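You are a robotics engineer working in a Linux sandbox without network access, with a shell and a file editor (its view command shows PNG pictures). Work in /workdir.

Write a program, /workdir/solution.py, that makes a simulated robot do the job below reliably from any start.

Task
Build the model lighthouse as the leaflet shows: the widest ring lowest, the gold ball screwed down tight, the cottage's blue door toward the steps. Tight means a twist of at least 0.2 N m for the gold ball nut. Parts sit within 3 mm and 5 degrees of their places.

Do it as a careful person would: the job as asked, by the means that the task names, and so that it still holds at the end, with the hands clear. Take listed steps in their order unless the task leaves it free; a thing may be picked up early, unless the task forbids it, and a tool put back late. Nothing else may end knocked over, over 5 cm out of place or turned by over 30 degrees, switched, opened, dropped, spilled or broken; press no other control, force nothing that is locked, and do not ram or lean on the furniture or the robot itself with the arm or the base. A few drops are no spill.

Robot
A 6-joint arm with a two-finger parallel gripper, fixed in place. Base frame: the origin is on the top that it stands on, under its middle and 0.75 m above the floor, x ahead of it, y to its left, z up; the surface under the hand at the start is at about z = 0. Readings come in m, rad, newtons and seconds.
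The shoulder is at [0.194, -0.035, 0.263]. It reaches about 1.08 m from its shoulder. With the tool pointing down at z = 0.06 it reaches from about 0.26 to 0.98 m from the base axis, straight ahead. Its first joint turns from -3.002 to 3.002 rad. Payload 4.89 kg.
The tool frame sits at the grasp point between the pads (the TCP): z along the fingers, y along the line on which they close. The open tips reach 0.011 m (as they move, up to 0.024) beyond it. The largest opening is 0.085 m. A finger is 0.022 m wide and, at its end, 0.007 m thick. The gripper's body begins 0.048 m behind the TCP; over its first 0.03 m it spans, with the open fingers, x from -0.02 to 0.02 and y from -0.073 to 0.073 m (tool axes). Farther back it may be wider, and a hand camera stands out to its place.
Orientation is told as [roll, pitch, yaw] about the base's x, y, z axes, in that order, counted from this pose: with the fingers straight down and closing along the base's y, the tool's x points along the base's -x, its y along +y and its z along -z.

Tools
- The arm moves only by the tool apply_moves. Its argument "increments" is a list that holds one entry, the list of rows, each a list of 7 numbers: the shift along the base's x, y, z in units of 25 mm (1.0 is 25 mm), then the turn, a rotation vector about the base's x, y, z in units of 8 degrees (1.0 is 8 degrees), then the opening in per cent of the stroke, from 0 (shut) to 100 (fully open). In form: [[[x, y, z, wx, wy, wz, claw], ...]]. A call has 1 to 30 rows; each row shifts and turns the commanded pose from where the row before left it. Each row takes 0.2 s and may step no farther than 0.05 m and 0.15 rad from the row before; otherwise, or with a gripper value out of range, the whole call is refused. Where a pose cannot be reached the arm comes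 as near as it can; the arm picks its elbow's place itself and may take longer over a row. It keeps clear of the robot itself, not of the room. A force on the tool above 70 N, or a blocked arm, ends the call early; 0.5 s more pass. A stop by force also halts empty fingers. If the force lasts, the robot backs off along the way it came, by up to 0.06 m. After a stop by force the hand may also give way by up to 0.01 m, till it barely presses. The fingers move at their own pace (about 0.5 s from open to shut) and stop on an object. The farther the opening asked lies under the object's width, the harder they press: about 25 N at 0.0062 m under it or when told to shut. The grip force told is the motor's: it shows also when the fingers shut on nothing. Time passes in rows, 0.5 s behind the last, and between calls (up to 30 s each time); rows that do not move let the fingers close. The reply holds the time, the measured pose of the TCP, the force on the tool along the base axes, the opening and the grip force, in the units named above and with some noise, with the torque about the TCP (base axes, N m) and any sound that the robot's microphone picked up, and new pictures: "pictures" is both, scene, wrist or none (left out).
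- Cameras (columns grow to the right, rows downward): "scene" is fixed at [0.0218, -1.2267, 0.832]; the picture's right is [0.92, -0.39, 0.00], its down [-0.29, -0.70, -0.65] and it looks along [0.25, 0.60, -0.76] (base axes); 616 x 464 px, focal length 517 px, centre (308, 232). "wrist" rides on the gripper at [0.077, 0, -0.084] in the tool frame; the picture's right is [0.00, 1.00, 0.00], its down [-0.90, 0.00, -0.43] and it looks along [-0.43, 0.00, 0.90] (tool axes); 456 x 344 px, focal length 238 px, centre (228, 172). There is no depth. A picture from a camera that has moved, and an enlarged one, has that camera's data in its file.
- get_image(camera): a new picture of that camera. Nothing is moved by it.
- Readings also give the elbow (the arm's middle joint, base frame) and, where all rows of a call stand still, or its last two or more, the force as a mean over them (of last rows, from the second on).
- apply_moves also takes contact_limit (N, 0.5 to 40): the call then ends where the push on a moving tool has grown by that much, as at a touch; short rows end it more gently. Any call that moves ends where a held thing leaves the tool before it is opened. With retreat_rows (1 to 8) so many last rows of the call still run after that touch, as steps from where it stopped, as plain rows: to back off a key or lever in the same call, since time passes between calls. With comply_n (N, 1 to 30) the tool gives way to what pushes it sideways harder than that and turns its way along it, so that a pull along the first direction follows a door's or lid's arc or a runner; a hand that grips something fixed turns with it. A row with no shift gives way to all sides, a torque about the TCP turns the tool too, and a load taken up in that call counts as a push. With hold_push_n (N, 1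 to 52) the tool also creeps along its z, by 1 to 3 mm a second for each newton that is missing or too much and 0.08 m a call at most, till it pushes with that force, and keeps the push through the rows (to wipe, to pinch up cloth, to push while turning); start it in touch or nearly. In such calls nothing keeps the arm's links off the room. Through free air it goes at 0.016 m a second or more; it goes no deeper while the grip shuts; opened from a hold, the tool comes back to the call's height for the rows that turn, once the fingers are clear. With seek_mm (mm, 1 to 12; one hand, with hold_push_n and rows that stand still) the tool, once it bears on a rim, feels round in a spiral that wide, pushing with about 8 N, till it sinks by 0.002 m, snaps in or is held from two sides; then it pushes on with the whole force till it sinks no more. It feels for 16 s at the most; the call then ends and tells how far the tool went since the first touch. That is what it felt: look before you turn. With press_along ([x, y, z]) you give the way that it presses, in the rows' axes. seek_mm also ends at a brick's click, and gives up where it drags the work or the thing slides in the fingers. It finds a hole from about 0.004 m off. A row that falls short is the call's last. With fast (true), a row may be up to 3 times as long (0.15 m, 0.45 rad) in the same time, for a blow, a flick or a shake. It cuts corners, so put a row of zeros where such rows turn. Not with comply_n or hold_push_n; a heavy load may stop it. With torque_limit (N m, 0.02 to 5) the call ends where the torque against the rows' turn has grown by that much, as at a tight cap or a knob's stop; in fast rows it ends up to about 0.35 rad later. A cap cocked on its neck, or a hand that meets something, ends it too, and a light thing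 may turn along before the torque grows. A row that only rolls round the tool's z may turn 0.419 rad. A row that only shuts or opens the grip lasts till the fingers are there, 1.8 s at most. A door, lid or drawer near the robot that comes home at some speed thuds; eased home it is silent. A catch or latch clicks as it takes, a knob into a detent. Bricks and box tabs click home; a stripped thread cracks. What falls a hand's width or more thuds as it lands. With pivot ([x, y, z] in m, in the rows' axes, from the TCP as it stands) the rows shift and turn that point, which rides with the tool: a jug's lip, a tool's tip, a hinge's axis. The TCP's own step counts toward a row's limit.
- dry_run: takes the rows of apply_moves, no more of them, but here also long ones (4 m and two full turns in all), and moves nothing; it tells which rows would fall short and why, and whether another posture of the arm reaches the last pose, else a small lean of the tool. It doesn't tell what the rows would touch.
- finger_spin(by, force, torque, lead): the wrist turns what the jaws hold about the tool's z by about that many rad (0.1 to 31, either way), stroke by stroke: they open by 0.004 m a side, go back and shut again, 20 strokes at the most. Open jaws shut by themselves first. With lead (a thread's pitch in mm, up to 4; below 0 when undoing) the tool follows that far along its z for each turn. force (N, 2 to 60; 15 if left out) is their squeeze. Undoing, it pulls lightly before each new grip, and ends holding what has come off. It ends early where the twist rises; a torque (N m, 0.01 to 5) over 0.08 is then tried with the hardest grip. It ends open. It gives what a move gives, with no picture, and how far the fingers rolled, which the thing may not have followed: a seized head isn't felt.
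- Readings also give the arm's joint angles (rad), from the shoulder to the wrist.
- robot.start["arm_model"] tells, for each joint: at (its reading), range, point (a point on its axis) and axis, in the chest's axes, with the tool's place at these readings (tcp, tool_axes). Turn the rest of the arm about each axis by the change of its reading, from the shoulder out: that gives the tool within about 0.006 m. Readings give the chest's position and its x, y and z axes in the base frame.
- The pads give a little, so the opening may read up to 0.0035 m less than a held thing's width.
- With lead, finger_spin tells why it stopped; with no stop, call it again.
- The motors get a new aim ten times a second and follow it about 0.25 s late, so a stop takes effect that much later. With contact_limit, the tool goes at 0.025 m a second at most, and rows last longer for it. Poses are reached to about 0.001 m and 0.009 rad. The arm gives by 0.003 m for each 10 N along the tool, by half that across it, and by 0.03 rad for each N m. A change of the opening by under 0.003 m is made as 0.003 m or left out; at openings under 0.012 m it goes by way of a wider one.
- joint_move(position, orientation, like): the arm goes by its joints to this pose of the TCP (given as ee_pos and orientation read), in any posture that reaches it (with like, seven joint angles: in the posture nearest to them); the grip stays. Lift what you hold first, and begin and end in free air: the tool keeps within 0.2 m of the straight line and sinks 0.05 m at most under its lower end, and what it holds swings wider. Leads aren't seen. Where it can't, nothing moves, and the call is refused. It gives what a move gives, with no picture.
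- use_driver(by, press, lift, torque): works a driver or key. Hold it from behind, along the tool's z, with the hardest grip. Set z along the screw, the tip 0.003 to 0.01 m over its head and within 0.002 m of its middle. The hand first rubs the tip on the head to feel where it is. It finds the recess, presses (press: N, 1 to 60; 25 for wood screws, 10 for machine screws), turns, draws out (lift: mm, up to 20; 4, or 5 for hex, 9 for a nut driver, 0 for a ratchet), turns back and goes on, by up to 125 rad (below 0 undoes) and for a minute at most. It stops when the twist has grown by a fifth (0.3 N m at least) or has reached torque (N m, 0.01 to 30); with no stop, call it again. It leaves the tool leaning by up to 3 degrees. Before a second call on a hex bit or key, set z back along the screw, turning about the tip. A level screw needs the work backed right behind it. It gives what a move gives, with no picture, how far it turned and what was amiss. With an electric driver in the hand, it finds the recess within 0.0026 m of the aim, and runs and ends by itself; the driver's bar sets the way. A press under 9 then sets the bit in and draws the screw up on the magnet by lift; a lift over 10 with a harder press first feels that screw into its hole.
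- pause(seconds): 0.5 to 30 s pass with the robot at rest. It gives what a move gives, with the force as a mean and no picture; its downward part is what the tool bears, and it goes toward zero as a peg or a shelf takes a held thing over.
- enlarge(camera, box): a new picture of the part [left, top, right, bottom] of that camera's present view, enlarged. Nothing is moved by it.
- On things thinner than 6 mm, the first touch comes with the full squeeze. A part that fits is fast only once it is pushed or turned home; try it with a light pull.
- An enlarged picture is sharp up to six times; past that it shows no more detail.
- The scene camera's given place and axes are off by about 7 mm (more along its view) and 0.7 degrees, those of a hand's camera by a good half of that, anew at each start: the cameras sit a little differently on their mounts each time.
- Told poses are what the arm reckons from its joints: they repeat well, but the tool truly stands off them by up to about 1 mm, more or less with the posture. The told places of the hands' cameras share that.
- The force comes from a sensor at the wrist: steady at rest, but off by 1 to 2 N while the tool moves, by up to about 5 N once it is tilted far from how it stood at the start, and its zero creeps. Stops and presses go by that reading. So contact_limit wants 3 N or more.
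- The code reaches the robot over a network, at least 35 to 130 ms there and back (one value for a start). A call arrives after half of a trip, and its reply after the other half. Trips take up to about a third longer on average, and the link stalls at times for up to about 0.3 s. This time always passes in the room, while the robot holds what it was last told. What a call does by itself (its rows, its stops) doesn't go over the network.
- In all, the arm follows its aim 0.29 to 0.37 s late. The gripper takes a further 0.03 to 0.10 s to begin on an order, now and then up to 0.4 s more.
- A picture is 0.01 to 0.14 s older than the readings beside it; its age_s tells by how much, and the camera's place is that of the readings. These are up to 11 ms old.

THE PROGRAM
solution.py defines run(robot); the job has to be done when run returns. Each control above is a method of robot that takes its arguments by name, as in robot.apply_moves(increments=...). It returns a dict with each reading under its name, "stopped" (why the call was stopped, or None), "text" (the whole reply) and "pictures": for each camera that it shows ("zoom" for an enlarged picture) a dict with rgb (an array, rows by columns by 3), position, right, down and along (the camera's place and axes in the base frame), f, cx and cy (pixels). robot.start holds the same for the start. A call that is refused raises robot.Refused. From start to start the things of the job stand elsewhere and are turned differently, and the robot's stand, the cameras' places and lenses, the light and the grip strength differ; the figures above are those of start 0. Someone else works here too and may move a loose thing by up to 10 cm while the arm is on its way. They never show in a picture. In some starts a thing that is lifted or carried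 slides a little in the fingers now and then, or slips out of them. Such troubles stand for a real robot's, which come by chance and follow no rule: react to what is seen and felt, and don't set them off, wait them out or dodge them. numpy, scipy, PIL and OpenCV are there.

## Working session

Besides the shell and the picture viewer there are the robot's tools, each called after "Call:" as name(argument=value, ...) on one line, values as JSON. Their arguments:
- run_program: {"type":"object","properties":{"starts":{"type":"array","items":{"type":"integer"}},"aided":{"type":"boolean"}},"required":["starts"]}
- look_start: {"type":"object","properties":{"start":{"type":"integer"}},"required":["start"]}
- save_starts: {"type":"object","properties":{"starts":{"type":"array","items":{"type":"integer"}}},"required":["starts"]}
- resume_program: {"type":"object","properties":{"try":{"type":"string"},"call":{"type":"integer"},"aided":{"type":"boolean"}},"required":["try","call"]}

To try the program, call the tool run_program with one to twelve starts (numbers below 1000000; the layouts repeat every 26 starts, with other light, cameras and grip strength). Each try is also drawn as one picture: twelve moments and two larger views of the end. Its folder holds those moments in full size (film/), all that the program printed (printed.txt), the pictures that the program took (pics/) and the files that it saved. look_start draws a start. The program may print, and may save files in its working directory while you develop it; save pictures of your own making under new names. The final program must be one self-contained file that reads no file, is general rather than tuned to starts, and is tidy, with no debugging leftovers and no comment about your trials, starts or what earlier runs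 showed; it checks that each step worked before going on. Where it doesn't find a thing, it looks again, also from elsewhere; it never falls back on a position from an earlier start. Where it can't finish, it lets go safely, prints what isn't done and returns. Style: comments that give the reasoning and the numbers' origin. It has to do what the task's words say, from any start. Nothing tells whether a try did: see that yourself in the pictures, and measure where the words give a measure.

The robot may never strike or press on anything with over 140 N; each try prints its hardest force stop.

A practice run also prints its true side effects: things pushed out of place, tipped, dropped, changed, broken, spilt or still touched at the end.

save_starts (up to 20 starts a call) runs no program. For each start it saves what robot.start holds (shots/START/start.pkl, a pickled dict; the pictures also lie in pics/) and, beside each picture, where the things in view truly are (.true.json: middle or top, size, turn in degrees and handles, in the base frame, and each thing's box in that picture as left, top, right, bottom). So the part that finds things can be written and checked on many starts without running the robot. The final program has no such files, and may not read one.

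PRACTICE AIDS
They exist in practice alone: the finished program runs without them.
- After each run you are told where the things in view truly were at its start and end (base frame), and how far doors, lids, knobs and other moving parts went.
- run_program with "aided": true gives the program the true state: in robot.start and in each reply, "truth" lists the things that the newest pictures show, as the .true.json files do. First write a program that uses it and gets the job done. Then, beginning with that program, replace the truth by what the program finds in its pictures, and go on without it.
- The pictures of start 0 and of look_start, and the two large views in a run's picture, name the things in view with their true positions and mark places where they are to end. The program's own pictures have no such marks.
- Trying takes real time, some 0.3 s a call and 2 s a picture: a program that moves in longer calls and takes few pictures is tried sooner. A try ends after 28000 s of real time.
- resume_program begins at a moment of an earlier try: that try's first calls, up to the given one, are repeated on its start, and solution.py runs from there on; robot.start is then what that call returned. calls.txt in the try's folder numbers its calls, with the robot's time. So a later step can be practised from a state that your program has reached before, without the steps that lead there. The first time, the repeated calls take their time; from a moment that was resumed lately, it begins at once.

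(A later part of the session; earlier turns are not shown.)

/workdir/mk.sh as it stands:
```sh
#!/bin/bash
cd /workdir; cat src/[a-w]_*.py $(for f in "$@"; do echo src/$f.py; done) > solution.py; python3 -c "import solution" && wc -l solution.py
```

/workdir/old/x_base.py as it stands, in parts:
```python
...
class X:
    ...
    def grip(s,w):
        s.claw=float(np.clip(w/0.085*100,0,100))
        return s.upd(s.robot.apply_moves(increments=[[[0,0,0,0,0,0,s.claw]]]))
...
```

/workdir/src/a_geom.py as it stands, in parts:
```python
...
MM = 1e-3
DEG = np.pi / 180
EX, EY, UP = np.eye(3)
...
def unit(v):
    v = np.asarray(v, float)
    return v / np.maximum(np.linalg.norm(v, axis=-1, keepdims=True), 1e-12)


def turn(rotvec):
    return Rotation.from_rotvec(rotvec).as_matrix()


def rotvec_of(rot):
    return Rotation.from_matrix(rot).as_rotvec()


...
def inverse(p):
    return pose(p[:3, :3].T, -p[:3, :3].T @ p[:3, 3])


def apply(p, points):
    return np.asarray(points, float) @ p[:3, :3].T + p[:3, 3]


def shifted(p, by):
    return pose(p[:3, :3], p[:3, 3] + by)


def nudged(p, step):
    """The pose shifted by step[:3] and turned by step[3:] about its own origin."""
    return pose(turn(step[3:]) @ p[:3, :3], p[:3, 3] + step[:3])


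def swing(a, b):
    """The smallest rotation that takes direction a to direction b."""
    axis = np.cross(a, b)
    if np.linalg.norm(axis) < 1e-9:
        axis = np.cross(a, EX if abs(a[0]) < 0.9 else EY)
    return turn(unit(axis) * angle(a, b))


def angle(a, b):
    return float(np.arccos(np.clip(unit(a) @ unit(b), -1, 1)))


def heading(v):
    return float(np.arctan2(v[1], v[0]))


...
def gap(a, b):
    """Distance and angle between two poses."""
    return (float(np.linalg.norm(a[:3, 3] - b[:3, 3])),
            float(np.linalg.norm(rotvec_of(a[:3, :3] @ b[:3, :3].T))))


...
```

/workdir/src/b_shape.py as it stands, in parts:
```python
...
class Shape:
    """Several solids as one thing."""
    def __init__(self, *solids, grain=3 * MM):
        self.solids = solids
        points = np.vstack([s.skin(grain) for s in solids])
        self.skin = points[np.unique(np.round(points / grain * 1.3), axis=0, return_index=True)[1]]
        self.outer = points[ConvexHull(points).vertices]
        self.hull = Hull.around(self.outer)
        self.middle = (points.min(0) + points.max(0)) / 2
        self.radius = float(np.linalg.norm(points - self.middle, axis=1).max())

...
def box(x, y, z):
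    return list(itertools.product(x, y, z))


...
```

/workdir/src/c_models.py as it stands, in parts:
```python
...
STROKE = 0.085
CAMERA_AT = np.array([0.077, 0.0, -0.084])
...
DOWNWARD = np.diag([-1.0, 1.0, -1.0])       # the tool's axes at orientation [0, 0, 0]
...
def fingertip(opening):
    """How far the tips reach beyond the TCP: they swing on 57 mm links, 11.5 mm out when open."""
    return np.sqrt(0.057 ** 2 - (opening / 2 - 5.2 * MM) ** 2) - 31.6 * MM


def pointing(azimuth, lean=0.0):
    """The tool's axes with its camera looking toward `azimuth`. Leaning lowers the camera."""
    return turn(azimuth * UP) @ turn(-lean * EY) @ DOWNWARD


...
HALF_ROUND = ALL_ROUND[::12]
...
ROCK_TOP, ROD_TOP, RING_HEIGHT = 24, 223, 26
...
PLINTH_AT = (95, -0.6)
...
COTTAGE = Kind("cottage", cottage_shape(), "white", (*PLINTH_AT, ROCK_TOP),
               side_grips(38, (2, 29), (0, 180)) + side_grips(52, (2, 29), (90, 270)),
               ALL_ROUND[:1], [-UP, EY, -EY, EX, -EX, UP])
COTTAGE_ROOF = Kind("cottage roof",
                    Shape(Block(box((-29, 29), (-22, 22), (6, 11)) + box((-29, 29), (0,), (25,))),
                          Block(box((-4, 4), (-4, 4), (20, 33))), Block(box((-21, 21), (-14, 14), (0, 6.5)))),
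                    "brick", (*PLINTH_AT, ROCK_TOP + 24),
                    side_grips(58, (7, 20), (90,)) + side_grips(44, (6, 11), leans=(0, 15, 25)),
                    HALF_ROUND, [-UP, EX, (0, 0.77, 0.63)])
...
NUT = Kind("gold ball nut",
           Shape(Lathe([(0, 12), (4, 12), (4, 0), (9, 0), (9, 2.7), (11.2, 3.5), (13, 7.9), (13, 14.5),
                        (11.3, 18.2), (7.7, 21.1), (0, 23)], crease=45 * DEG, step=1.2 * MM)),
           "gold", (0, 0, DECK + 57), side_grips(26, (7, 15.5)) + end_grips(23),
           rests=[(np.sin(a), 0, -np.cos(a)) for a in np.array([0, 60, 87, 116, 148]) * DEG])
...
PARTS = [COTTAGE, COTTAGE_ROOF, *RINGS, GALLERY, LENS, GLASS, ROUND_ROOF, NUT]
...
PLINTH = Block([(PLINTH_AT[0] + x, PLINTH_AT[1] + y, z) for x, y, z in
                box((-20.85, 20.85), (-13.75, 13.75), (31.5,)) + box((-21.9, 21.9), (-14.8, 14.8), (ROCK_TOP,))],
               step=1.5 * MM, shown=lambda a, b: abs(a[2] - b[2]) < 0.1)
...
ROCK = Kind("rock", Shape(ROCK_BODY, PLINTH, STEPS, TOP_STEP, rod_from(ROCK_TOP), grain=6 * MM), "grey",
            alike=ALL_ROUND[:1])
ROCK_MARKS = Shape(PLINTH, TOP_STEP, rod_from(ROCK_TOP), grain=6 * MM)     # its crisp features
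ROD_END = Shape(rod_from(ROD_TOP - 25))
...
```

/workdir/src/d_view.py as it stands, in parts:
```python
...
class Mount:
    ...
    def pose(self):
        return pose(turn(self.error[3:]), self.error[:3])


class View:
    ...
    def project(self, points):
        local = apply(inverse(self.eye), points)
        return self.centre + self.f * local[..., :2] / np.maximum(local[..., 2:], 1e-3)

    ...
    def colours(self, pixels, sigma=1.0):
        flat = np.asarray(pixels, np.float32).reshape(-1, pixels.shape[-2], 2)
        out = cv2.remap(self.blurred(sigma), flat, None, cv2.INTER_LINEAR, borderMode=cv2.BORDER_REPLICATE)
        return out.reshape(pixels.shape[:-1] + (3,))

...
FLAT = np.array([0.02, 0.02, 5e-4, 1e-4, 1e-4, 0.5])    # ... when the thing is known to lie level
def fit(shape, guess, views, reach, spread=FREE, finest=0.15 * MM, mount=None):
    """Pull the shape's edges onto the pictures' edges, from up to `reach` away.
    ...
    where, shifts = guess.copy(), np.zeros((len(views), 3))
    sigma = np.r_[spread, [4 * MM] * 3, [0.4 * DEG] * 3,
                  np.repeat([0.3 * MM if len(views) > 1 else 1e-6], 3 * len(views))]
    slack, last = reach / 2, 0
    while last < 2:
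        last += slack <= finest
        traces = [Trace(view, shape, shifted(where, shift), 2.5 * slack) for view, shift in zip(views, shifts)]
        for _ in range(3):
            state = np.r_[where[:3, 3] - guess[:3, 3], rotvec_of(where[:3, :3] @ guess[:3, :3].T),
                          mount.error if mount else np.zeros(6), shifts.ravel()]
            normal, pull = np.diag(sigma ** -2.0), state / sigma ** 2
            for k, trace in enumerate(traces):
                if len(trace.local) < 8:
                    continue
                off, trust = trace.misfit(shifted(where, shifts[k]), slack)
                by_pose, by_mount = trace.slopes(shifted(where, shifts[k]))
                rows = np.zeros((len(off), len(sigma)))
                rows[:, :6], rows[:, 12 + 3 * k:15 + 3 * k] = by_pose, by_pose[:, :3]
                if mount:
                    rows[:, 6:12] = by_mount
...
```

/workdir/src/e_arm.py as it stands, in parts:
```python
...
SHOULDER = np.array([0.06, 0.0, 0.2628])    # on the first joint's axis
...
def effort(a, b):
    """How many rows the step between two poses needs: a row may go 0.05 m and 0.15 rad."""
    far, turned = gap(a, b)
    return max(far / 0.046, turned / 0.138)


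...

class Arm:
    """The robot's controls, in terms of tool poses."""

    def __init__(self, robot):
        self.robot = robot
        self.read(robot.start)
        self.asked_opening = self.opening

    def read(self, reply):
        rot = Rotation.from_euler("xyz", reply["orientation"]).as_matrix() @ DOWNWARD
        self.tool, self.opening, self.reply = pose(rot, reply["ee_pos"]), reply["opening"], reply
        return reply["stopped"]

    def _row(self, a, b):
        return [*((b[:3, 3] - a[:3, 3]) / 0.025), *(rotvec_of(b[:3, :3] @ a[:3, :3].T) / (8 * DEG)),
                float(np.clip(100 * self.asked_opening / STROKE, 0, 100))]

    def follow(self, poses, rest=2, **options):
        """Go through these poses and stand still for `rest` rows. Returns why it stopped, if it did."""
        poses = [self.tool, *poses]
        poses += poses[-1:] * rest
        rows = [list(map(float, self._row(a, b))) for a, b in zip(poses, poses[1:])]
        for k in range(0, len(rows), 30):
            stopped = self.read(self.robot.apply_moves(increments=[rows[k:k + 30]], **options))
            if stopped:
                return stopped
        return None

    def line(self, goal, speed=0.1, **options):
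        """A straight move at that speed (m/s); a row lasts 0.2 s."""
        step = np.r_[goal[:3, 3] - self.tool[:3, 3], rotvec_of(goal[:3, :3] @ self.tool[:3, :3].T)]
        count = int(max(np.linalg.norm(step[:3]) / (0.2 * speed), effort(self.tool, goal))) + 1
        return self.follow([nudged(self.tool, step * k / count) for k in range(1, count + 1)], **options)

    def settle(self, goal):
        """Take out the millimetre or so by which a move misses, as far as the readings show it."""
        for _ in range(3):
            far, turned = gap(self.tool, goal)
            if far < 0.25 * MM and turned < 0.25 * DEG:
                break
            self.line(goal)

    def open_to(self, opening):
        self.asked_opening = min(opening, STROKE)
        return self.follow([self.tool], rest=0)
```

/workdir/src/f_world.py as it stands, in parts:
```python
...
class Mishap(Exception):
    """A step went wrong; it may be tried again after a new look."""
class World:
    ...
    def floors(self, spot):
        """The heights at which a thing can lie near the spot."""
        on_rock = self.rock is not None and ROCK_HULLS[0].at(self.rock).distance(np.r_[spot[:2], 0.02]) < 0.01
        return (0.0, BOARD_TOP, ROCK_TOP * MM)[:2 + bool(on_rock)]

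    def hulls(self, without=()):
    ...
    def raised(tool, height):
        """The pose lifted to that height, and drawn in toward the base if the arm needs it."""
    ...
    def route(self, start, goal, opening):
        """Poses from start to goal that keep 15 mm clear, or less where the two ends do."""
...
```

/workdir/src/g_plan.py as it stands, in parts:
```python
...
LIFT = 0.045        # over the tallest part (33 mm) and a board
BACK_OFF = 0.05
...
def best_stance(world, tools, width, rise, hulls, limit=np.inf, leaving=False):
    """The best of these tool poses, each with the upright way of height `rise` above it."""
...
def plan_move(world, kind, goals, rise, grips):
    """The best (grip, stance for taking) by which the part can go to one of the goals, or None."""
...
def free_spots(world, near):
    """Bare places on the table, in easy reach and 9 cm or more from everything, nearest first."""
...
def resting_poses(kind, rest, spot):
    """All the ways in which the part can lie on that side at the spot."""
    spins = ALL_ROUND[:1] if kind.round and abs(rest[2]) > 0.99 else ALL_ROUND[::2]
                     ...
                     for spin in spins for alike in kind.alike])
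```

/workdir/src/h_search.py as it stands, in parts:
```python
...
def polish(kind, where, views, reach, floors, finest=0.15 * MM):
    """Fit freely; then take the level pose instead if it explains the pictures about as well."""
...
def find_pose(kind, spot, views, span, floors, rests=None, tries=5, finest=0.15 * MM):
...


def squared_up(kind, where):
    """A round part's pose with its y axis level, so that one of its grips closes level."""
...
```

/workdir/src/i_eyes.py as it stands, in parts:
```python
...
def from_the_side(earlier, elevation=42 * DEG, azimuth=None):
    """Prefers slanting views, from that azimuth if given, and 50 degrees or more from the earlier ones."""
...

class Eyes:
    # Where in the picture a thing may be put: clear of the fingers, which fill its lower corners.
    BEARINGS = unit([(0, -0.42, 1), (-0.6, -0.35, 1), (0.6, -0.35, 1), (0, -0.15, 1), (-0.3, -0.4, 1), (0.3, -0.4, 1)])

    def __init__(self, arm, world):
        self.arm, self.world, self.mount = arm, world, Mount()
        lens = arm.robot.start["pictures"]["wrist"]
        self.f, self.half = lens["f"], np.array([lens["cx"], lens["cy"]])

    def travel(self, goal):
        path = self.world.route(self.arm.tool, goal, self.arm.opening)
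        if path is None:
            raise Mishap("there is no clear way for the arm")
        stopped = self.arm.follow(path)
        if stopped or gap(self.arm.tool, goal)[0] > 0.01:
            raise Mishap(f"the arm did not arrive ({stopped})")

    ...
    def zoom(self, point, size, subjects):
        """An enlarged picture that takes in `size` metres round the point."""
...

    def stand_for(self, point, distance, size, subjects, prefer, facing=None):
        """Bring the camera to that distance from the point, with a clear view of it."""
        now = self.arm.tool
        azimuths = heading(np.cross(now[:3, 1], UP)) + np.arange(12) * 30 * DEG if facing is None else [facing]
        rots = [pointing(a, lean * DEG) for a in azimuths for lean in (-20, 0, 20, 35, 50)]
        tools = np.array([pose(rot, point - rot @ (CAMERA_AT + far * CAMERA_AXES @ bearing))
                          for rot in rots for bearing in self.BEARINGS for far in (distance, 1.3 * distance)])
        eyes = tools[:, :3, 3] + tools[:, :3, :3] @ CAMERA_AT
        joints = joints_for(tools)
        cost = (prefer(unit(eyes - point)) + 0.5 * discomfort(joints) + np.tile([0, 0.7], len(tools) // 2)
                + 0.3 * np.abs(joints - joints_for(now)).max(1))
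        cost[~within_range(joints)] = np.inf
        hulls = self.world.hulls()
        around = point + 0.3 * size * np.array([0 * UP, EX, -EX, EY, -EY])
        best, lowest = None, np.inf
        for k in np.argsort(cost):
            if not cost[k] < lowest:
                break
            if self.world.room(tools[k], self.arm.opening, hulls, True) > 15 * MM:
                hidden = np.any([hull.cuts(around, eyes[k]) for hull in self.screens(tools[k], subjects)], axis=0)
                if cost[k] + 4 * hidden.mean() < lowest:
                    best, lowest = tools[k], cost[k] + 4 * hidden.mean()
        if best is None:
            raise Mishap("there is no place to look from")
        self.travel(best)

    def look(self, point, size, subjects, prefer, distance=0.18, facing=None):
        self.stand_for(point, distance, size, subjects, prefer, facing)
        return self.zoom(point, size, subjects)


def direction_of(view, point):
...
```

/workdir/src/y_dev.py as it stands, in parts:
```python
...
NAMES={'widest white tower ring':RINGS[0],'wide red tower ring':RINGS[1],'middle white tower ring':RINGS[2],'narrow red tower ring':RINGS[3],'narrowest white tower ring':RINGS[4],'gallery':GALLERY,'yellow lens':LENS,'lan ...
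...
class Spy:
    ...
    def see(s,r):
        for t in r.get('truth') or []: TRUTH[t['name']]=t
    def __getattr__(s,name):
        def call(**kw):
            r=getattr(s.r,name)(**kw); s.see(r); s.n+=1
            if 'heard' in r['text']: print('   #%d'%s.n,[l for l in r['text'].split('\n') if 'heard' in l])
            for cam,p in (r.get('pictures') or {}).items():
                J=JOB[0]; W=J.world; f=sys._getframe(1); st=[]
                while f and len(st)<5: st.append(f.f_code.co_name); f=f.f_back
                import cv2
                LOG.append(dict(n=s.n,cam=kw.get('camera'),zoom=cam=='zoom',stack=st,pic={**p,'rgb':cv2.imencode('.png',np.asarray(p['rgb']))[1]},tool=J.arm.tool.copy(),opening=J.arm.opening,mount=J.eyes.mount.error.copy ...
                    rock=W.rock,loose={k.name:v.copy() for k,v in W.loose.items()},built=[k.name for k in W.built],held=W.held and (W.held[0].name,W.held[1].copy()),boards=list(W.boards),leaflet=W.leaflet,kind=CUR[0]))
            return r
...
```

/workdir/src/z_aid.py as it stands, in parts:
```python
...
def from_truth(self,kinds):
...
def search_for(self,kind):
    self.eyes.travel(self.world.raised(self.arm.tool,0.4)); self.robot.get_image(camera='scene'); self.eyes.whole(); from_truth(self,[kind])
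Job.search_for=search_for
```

```bash
cd /workdir; python3 - <<'E'
s=open('src/e_arm.py').read()
i=s.index('class Arm:')
s=s[:i]+'''class Arm:
    """The robot's controls, in terms of tool poses.

    `tool` is the measured pose and `aim` the commanded one, from which rows are counted."""

    def __init__(self, robot):
        self.robot = robot
        self.read(robot.start)
        self.asked_opening = self.opening

    def read(self, reply, aim=None):
        rot = Rotation.from_euler("xyz", reply["orientation"]).as_matrix() @ DOWNWARD
        self.tool, self.opening, self.reply = pose(rot, reply["ee_pos"]), reply["opening"], reply
        # The arm halts up to 1 mm from its aim, anew each time, and ignores smaller corrections. So the
        # aim is only drawn toward the reading by a part, which takes out what a stop has left of an offset.
        if aim is None or reply["stopped"] or effort(aim, self.tool) > 0.15:
            self.aim = self.tool
        else:
            self.aim = nudged(aim, 0.2 * step_between(aim, self.tool))
        return reply["stopped"]

    def follow(self, poses, rest=1, **options):
        """Go through these poses and stand still for `rest` rows. Returns why it stopped, if it did."""
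        poses = poses + poses[-1:] * rest
        claw = float(np.clip(100 * self.asked_opening / STROKE, 0, 100))
        for first in range(0, len(poses), 30):
            some = poses[first:first + 30]
            rows = [(step_between(a, b) / np.repeat([0.025, 8 * DEG], 3)).tolist() + [claw]
                    for a, b in zip([self.aim] + some, some)]
            stopped = self.read(self.robot.apply_moves(increments=[rows], **options), some[-1])
            if stopped or effort(self.tool, some[-1]) > 0.5:
                return stopped or "the pose is out of reach"
        return None

    def line(self, goal, speed=0.1, **options):
        """A straight move at that speed (m/s); a row lasts 0.2 s."""
        step = step_between(self.aim, goal)
        count = int(max(np.linalg.norm(step[:3]) / (0.2 * speed), effort(self.aim, goal))) + 1
        return self.follow([nudged(self.aim, step * k / count) for k in range(1, count + 1)], **options)

    def open_to(self, opening):
        self.asked_opening = min(opening, STROKE)
        return self.follow([self.aim], rest=0)

    def feel_down(self, width):
        """Press down lightly and feel round in a spiral (mm) until the held part sinks in."""
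        self.follow([self.aim] * 5, hold_push_n=6, seek_mm=width, press_along=[0, 0, -1])
        self.aim = self.tool
        return self.reply["stopped"]
'''
s=s.replace("return max(far / 0.046, turned / 0.138)","return max(far / 0.045, turned / 0.135)")
open('src/e_arm.py','w').write(s)

s=open('src/a_geom.py').read()
s=s.replace('''def swing(a, b):''','''def step_between(a, b):
    return np.r_[b[:3, 3] - a[:3, 3], rotvec_of(b[:3, :3] @ a[:3, :3].T)]


def swing(a, b):''')
s=s.replace('''    return (float(np.linalg.norm(a[:3, 3] - b[:3, 3])),
            float(np.linalg.norm(rotvec_of(a[:3, :3] @ b[:3, :3].T))))''','''    return np.linalg.norm(step_between(a, b).reshape(2, 3), axis=1)''')
open('src/a_geom.py','w').write(s)

s=open('src/b_shape.py').read()
s=s.replace('''        self.solids = solids
''','''        self.solids = solids
        self.round = all(isinstance(solid, Lathe) for solid in solids)
''')
open('src/b_shape.py','w').write(s)

s=open('src/d_view.py').read()
s=s.replace('''            state = np.r_[where[:3, 3] - guess[:3, 3], rotvec_of(where[:3, :3] @ guess[:3, :3].T),
                          mount.error if mount else np.zeros(6), shifts.ravel()]
            normal, pull = np.diag(sigma ** -2.0), state / sigma ** 2
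''','''            state = np.r_[step_between(guess, where), mount.error if mount else np.zeros(6), shifts.ravel()]
            normal, pull = np.diag(sigma ** -2.0), state / sigma ** 2
            if shape.round:     # its turn about its own axis cannot be seen, so it is held
                normal[3:6, 3:6] += 1e10 * np.outer(where[:3, 2], where[:3, 2])
''')
open('src/d_view.py','w').write(s)

s=open('src/i_eyes.py').read()
s=s.replace("self.world.route(self.arm.tool, goal,","self.world.route(self.arm.aim, goal,")
s=s.replace('''        stopped = self.arm.follow(path)
        if stopped or gap(self.arm.tool, goal)[0] > 0.01:
''','''        stopped = self.arm.follow(path)
        if stopped:
''')
s=s.replace('''    def stand_for(self, point, distance, size, subjects, prefer, facing=None):
        """Bring the camera to that distance from the point, with a clear view of it."""
        now = self.arm.tool
        azimuths = heading(np.cross(now[:3, 1], UP)) + np.arange(12) * 30 * DEG if facing is None else [facing]
        rots = [pointing(a, lean * DEG) for a in azimuths for lean in (-20, 0, 20, 35, 50)]
''','''    def stand_for(self, point, distance, size, subjects, prefer, rots=None):
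        """Bring the camera to that distance from the point, with a clear view of it."""
        now = self.arm.aim
        if rots is None:
            azimuths = heading(np.cross(now[:3, 1], UP)) + np.arange(12) * 30 * DEG
            rots = [pointing(a, lean * DEG) for a in azimuths for lean in (-20, 0, 20, 35, 50)]
''')
s=s.replace("distance=0.18, facing=None):\n        self.stand_for(point, distance, size, subjects, prefer, facing)","distance=0.18, rots=None):\n        self.stand_for(point, distance, size, subjects, prefer, rots)")
s=s.replace('''class Eyes:''','''def along(direction):
    return lambda directions: -3 * directions @ direction


class Eyes:''')
open('src/i_eyes.py','w').write(s)
E
cat > src/k_job.py <<'E'


# ----------------------------------------------------------------------------
# The job
# ----------------------------------------------------------------------------

def note(*words):
    print(*words)


def mm(v):
    return np.round(np.asarray(v) * 1e3, 1).tolist()


PLINTH_ALONE = Shape(PLINTH)
OVERHEAD = 0.03     # a part is carried in this far above what guides it


def entry_of(kind):
    """How far above its seat a part first meets what guides it: the plinth, the walls or the rod."""
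    return {COTTAGE: 7.5 * MM, COTTAGE_ROOF: 6 * MM}.get(kind, ROD_TOP * MM - kind.seat[2, 3])


def middle_of(kind, where):
    return apply(where, kind.shape.middle)


class Job:
    def __init__(self, robot):
        self.robot = robot
        self.arm, self.world = Arm(robot), World()
        self.eyes = Eyes(self.arm, self.world)
        self.first_sight = None     # the held part as the camera saw it, and as it truly was, when gripped
        self.width = None

    # -- looking ---------------------------------------------------------------

    def calibrate(self):
        """Find how the hand's camera truly sits, from the rock seen with the hand turned five ways."""
        world, eyes = self.world, self.eyes
        middle, plinth, tip = apply(world.rock, np.array([(45, -15, 30), (*PLINTH_AT, 30), (0, 0, ROD_TOP - 8)]) * MM)
        outward = heading(middle - SHOULDER)
        whole, close = [], []
        for turned, lean, distance in ((-120, 0, 0.36), (-60, 25, 0.22), (0, -15, 0.36), (60, 0, 0.22), (120, 15, 0.36)):
            rots = [pointing(outward + (turned + a) * DEG, (lean + b) * DEG) for a in (0, -20, 20) for b in (0, -10, 10)]
            eyes.stand_for(middle if distance > 0.3 else plinth, distance, 0.06, [ROCK], from_the_side([], 62 * DEG), rots)
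            close.append(eyes.zoom(plinth, 0.08, [ROCK]))
            if distance > 0.3:
                whole.append(eyes.zoom(middle, 0.24, [ROCK]))
                close.append(eyes.zoom(tip, 0.06, [ROCK]))
        found = fit(ROCK.shape, world.rock, whole, 12 * MM, FLAT, 0.8 * MM, eyes.mount)
        found = fit(ROCK_MARKS, found.pose, close, 2.5 * MM, FLAT, mount=eyes.mount)
        note("calibrated", round(found.score, 2), mm(eyes.mount.error), mm(found.shifts))
        world.rock = found.pose

    def inspect(self, kind):
        """Look at a loose part from above and from the side. Returns the views."""
        world = self.world
        for attempt in range(3):
            if kind not in world.loose:
                self.search_for(kind)
            spot = middle_of(kind, world.loose[kind])
            size = 2 * kind.shape.radius + 0.03
            views = [self.eyes.look(spot, size, [kind], from_above)]
            side = None
            if kind is COTTAGE:
                side = heading(world.loose[kind][:3, 1] * np.sign(world.loose[kind][:3, 1] @ (SHOULDER - spot)))
            views.append(self.eyes.look(spot, size, [kind], from_the_side([direction_of(views[0], spot)], azimuth=side)))
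            found = find_pose(kind, spot, views, 15 * MM, world.floors(spot))
            note("inspect", kind, round(found.score, 2), mm(middle_of(kind, found.pose)), "tilt", round(angle(found.pose[:3, 2], UP) / DEG, 1), mm(found.shifts[0]))
            if found.score > 0.35:
                world.loose[kind] = squared_up(kind, found.pose)
                if kind is COTTAGE:
                    self.find_door(views)
                return views
            del world.loose[kind]
        raise Mishap(f"the {kind} is not found")

    def find_door(self, views):
        """Turn the cottage's pose so that its door is on the -y side."""
        where = self.world.loose[COTTAGE]
        grid = np.array(box(np.linspace(-2.5, 2.5, 4), (-19,), np.linspace(4, 12, 5))) * MM
        blues = []
        for spin in HALF_ROUND:
            points, blue = apply(where @ spin, grid), []
            for view in views:
                if direction_of(view, points[0]) @ -(where @ spin)[:3, 1] > 0.3:
                    r, g, b = view.colours(view.project(points)).mean(0)
                    blue.append(float((b - r) / (b + r)))
            blues.append(max(blue, default=None))
        note("door", blues)
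        door = [k for k in (0, 1) if blues[k] is not None and blues[k] > 0.2]
        back = [k for k in (0, 1) if blues[k] is not None and blues[k] <= 0.2]
        self.world.loose[COTTAGE] = where @ HALF_ROUND[door[0] if door else 1 - back[0]]

    def see_in_hand(self):
        """The held part's pose in the tool's frame, as one picture gives it."""
        kind, inside = self.world.held
        tool, where = self.arm.tool, self.arm.tool @ inside
        view = self.eyes.zoom(middle_of(kind, where), 2 * kind.shape.radius + 0.025, [kind])
        tilt = 1 * DEG if kind is NUT else 3 * DEG
        spread = np.array([3 * MM] * 3 + [tilt] * 3)
        found = fit(kind.shape, where, [view], 1.5 * MM, spread)
        if self.first_sight:
            # A slide goes down or out along the fingers, and may turn the part about the grip.
            starts = [shifted(where, far * way) for far in (3 * MM, 6 * MM, 10 * MM) for way in (-UP, tool[:3, 2])]
            if found.score < 0.8 * self.first_sight[2]:
                pivot = middle_of(kind, where)
                starts += [pose(None, pivot) @ pose(turn(a * DEG * tool[:3, 1])) @ pose(None, -pivot) @ start
                           for a in (-10, 10) for start in (where, starts[0], starts[2])]
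            for start in starts if found.score < 0.97 * self.first_sight[2] else []:
                other = fit(kind.shape, start, [view], 2.5 * MM, spread)
                if other.score > found.score + 0.02:
                    found = other
        return inverse(tool) @ found.pose, found.score

    def check_hold(self):
        """Make sure that the part is still held, and follow it if it has slid. Returns how far it slid."""
        kind, inside = self.world.held
        if self.arm.opening < self.arm.asked_opening + 1.5 * MM:
            self.world.held = None
            raise Mishap(f"the {kind} has slipped out")
        seen, score = self.see_in_hand()
        seen_first, true_first, first_score = self.first_sight
        # One picture tells depth only to a millimetre or two, so the change since the grip is used.
        now = seen @ inverse(seen_first) @ true_first
        change = middle_of(kind, now) - middle_of(kind, inside)
        depth = unit(middle_of(kind, inside) - CAMERA_AT)
        across = change - (change @ depth) * depth
        turned = angle(now[:3, 2], inside[:3, 2])
        note("  hold", round(score, 2), mm(change), "across", mm(np.linalg.norm(across)), "turned", round(turned / DEG, 1), "opening", self.arm.opening)
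        if np.linalg.norm(across) < 0.7 * MM and abs(change @ depth) < 2.5 * MM and turned < 2 * DEG:
            return 0.0
        self.world.held = (kind, now)
        return float(np.linalg.norm(change))

    # -- handling --------------------------------------------------------------

    def take(self, kind, grip, stance, views):
        arm, world = self.arm, self.world
        planned = world.loose[kind]
        arm.open_to(stance.opening)
        self.eyes.travel(shifted(stance.tool, LIFT * UP))
        spot = middle_of(kind, planned)
        view = self.eyes.zoom(spot, 2 * kind.shape.radius + 0.03, [kind])
        alone = fit(kind.shape, planned, [view], 1.5 * MM, np.array([0.7 * MM] * 3 + [0.5 * DEG] * 3))
        found = polish(kind, planned, views + [view], 1.0 * MM, world.floors(spot))
        note("  before", round(alone.score, 2), round(alone.seen, 2), round(found.score, 2), mm(middle_of(kind, found.latest) - spot), round(gap(found.pose, planned)[1] / DEG, 1))
        if alone.score < 0.25 and alone.seen > 0.3:
            raise Mishap(f"the {kind} has moved")
        where = found.latest
        tool = shifted(stance.tool, middle_of(kind, where) - spot)
        if arm.line(shifted(tool, 12 * MM * UP), 0.08, rest=0) or arm.line(tool, contact_limit=6):
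            note("  met", mm(arm.tool[:3, 3] - tool[:3, 3]), arm.reply["stopped"])
            if arm.tool[2, 3] > tool[2, 3] + 1.5 * MM:
                arm.line(shifted(tool, LIFT * UP))
                raise Mishap(f"the fingers met something beside the {kind}")
        arm.open_to(grip.width - 10 * MM)
        note("  shut", arm.opening, round(grip.width, 4), arm.reply["grip_force"], arm.reply["ft_force"], mm(arm.tool[:3, 3] - tool[:3, 3]))
        if abs(arm.opening - grip.width + 1.5 * MM) > 3 * MM:
            arm.open_to(stance.opening)
            arm.line(shifted(tool, LIFT * UP))
            raise Mishap(f"the fingers missed the {kind}")
        inside = inverse(arm.tool) @ where
        inside[1, 3] -= middle_of(kind, inside)[1]      # the fingers centre it
        world.held, self.width, self.first_sight = (kind, inside), arm.opening, None
        del world.loose[kind]
        seen, score = self.see_in_hand()
        change = middle_of(kind, seen) - middle_of(kind, inside)
        depth = unit(middle_of(kind, inside) - CAMERA_AT)
        note("  first", round(score, 2), mm(change), "depth", mm(change @ depth), np.round(step_between(inside, seen)[3:] / DEG, 1))
        true = shifted(seen, -np.clip(change @ depth, -3 * MM, 3 * MM) * depth)
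        if gap(seen, inside)[1] < 3 * DEG:
            true = shifted(inside, middle_of(kind, true) - middle_of(kind, inside))
        world.held, self.first_sight = (kind, true), (seen, true, score)
        arm.line(shifted(arm.aim, LIFT * UP))
        self.check_hold()

    def stance_for(self, goals, rise):
        kind, inside = self.world.held
        stance = best_stance(self.world, goals @ inverse(inside), self.width, rise, self.world.hulls(), leaving=True)
        if stance.tool is None:
            raise Mishap(f"the {kind} cannot be put down as it is held")
        return stance

    def sight(self, shape, where, size, rot, subjects):
        """Fit the shape in a view from each side, with the hand turned as it will be for the work."""
        point = apply(where, shape.middle)
        views = [self.eyes.look(point, size, subjects, along(side * rot[:, 1]), 0.16, [rot]) for side in (-1, 1)]
        found = fit(shape, where, views, 4 * MM, np.array([0.004, 0.004, 0.001, 1e-4, 1e-4, 0.05]))
        note("  sight", round(found.score, 2), round(found.seen, 2), mm(apply(found.pose, shape.middle) - point), round(gap(found.pose, where)[1] / DEG, 2), mm(found.shifts[0]))
        if found.score < 0.4:
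            raise Mishap("the rock is not where it was")
        return found.pose

    def let_go(self, opening):
        arm = self.arm
        arm.open_to(opening)
        self.world.held = None
        arm.line(shifted(arm.aim, -BACK_OFF * arm.aim[:3, 2]))

    def lower(self, kind, seat_height):
        """Lower the held part to its seat, feeling round wherever it catches. Returns what is left to go."""
        arm = self.arm

        def left():
            return (arm.tool @ self.world.held[1])[2, 3] - seat_height

        idle = 0
        while idle < 3:
            before = left()
            stopped = arm.line(shifted(arm.aim, -(left() + 2 * MM) * UP), contact_limit=5)
            note("  down", bool(stopped), "left", mm(left()), mm(arm.tool[:2, 3] - self.where_to[:2, 3]), arm.reply["ft_force"], arm.opening)
            if left() < 2 * MM:
                break
            stopped = arm.feel_down(3 + idle)
            note("  seek", (stopped or "")[18:70], "left", mm(left()), mm(arm.tool[:2, 3] - self.where_to[:2, 3]), arm.reply["ft_force"], arm.opening, arm.reply["time"])
            idle = idle + 1 if before - left() < 3 * MM else 0
        return left()

    def fit_on(self, kind):
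        arm, world = self.arm, self.world
        entry = entry_of(kind)
        stance = self.stance_for(world.seat(kind) @ kind.alike, entry + OVERHEAD)
        spin = inverse(world.seat(kind)) @ stance.tool @ world.held[1]
        rot = stance.tool[:3, :3]
        if kind is COTTAGE:
            seat = self.sight(PLINTH_ALONE, world.rock, 0.08, rot, [ROCK]) @ kind.seat
        elif kind is COTTAGE_ROOF:
            seat = self.sight(COTTAGE.shape, world.seat(COTTAGE), 0.09, rot, [COTTAGE]) @ inverse(COTTAGE.seat) @ kind.seat
        else:
            seat = self.sight(ROD_END, world.rock, 0.05, rot, [ROCK]) @ kind.seat
        seat = seat @ spin
        self.eyes.travel(shifted(seat @ inverse(world.held[1]), (entry + OVERHEAD) * UP))
        self.check_hold()
        for _ in range(3):
            self.where_to = seat @ inverse(world.held[1])
            arm.line(shifted(self.where_to, (entry + 7 * MM) * UP))
            if not self.check_hold():
                break
        if kind is NUT:
            arm.line(shifted(self.where_to, 2 * MM * UP), contact_limit=4)
            note("  down", mm(arm.tool[:3, 3] - self.where_to[:3, 3]))
            self.screw()
        else:
            self.lower(kind, seat[2, 3])
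        self.let_go(stance.opening)
        world.built.append(kind)
        view = self.eyes.zoom(middle_of(kind, seat), 2 * kind.shape.radius + 0.03, [kind])
        found = fit(kind.shape, seat, [view], 2 * MM, np.array([1 * MM] * 2 + [3 * MM] + [2 * DEG] * 3))
        note("  seated", round(found.score, 2), round(found.seen, 2), mm(found.pose[:3, 3] - seat[:3, 3]), round(gap(found.pose, seat)[1] / DEG, 1))

    def screw(self):
        for _ in range(5):
            reply = self.robot.finger_spin(by=31, force=20, torque=0.35, lead=1.25)
            self.arm.read(reply)
            note("  spin", mm(self.arm.tool[:3, 3] - self.where_to[:3, 3]), reply["text"].split("\n")[-3:], reply["time"])
            if reply["stopped"]:
                break

    def restage(self, kind, views):
        """Set the part down on a bare spot, in a way from which it can go to its seat."""
        world = self.world
        where = world.loose[kind]
        lying = -where[2, :3] if angle(where[:3, 2], UP) > 40 * DEG else -UP
        for spot in free_spots(world, where[:3, 3])[:1]:
            rests = [kind.rests[0]] + [r for r in kind.rests if abs(r[2]) < 0.5 and lying[2] > 0.5] + [
                kind.rests[np.argmax(kind.rests[:, 2] * lying[2] + np.hypot(*kind.rests[:, :2].T) * np.hypot(*lying[:2]))]]
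            for rest in rests:
                goals = resting_poses(kind, rest, spot)
                plan = plan_move(world, kind, goals, LIFT, kind.grips)
                if plan:
                    g = plan[0]
                    note("restage", kind, mm(spot), rest, "lean", round(np.arctan2(-g.tool[2, 0], -g.tool[2, 2]) / DEG), "tip", mm(apply(g.tool, [0, 0, fingertip(g.width)])), "flaw", round(g.flaw, 2), round(plan[1].cost, 2))
                    self.take(kind, *plan, views)
                    stance = self.stance_for(goals, LIFT)
                    self.eyes.travel(shifted(stance.tool, LIFT * UP))
                    self.check_hold()
                    self.arm.line(shifted(stance.tool, 10 * MM * UP), rest=0)
                    self.arm.line(shifted(stance.tool, -3 * MM * UP), contact_limit=3)
                    note("  set down", mm(self.arm.tool[:3, 3] - stance.tool[:3, 3]), self.arm.reply["ft_force"])
                    world.loose[kind] = stance.tool @ world.held[1]
                    self.let_go(stance.opening)
                    return
        raise Mishap(f"there is no way to grip the {kind}")

    def fetch(self, kind):
        world = self.world
        for _ in range(4):
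            views = self.inspect(kind)
            grips = [g for g in kind.grips if kind is not NUT or g.tool[2, 2] < -0.999]
            plan = plan_move(world, kind, world.seat(kind) @ kind.alike, entry_of(kind) + OVERHEAD, grips)
            if plan:
                g = plan[0]
                note("plan", kind, "lean", round(np.arctan2(-g.tool[2, 0], -g.tool[2, 2]) / DEG), "tip", mm(apply(g.tool, [0, 0, fingertip(g.width)])), "flaw", round(g.flaw, 2), round(plan[1].cost, 2))
                return self.take(kind, *plan, views)
            self.restage(kind, views)
        raise Mishap(f"the {kind} could not be brought into reach")

    def add(self, kind):
        for _ in range(4):
            try:
                if not self.world.held:
                    self.fetch(kind)
                return self.fit_on(kind)
            except Mishap as mishap:
                note("MISHAP", mishap, "call", self.robot.n)
                if self.world.held and self.arm.opening < self.arm.asked_opening + 1.5 * MM:
                    self.world.held = None
                if "left the tool" in str(mishap):
                    self.world.held = None
                if "moved" in str(mishap):
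                    del self.world.loose[kind]
        raise Mishap(f"the {kind} could not be fitted")

    def build(self):
        self.survey()
        self.calibrate()
        for kind in PARTS:
            self.add(kind)
        self.eyes.travel(self.world.raised(self.arm.aim, 0.33))


def run(robot):
    Job(robot).build()
E
python3 - <<'E'
s=open('/workdir/src/y_dev.py').read()
s=s.replace('''        for t in r.get('truth') or []: TRUTH[t['name']]=t
''','''        for t in r.get('truth') or []:
            o=TRUTH.get(t['name']); k=NAMES.get(t['name'])
            if o and np.linalg.norm(np.subtract(o['centre'],t['centre']))>0.003 and not(k and JOB and (k in JOB[0].world.built or (JOB[0].world.held and JOB[0].world.held[0] is k))):
                print('   #%d TRUTH moved'%s.n,t['name'],o['centre'],'->',t['centre'],'yaw',o.get('yaw'),t.get('yaw'),'tilt',t.get('tilt'))
            TRUTH[t['name']]=t
''')
s=s.replace('''            if 'heard' in r['text']''','''            if r.get('stopped') and not any(w in r['stopped'] for w in('as much as was asked','sank','twist')): print('   #%d'%s.n,r['stopped'])
            if 'heard' in r['text']''')
open('/workdir/src/y_dev.py','w').write(s)
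s=open('/workdir/src/z_aid.py').read()
s=s.replace("self.arm.tool","self.arm.aim").replace("self.eyes.whole(); from_truth(self,[kind])","self.eyes.whole(); self.arm.open_to(0.085); from_truth(self,[kind])")
open('/workdir/src/z_aid.py','w').write(s)
E
./mk.sh y_dev z_aid
```

```text
1682 solution.py
```

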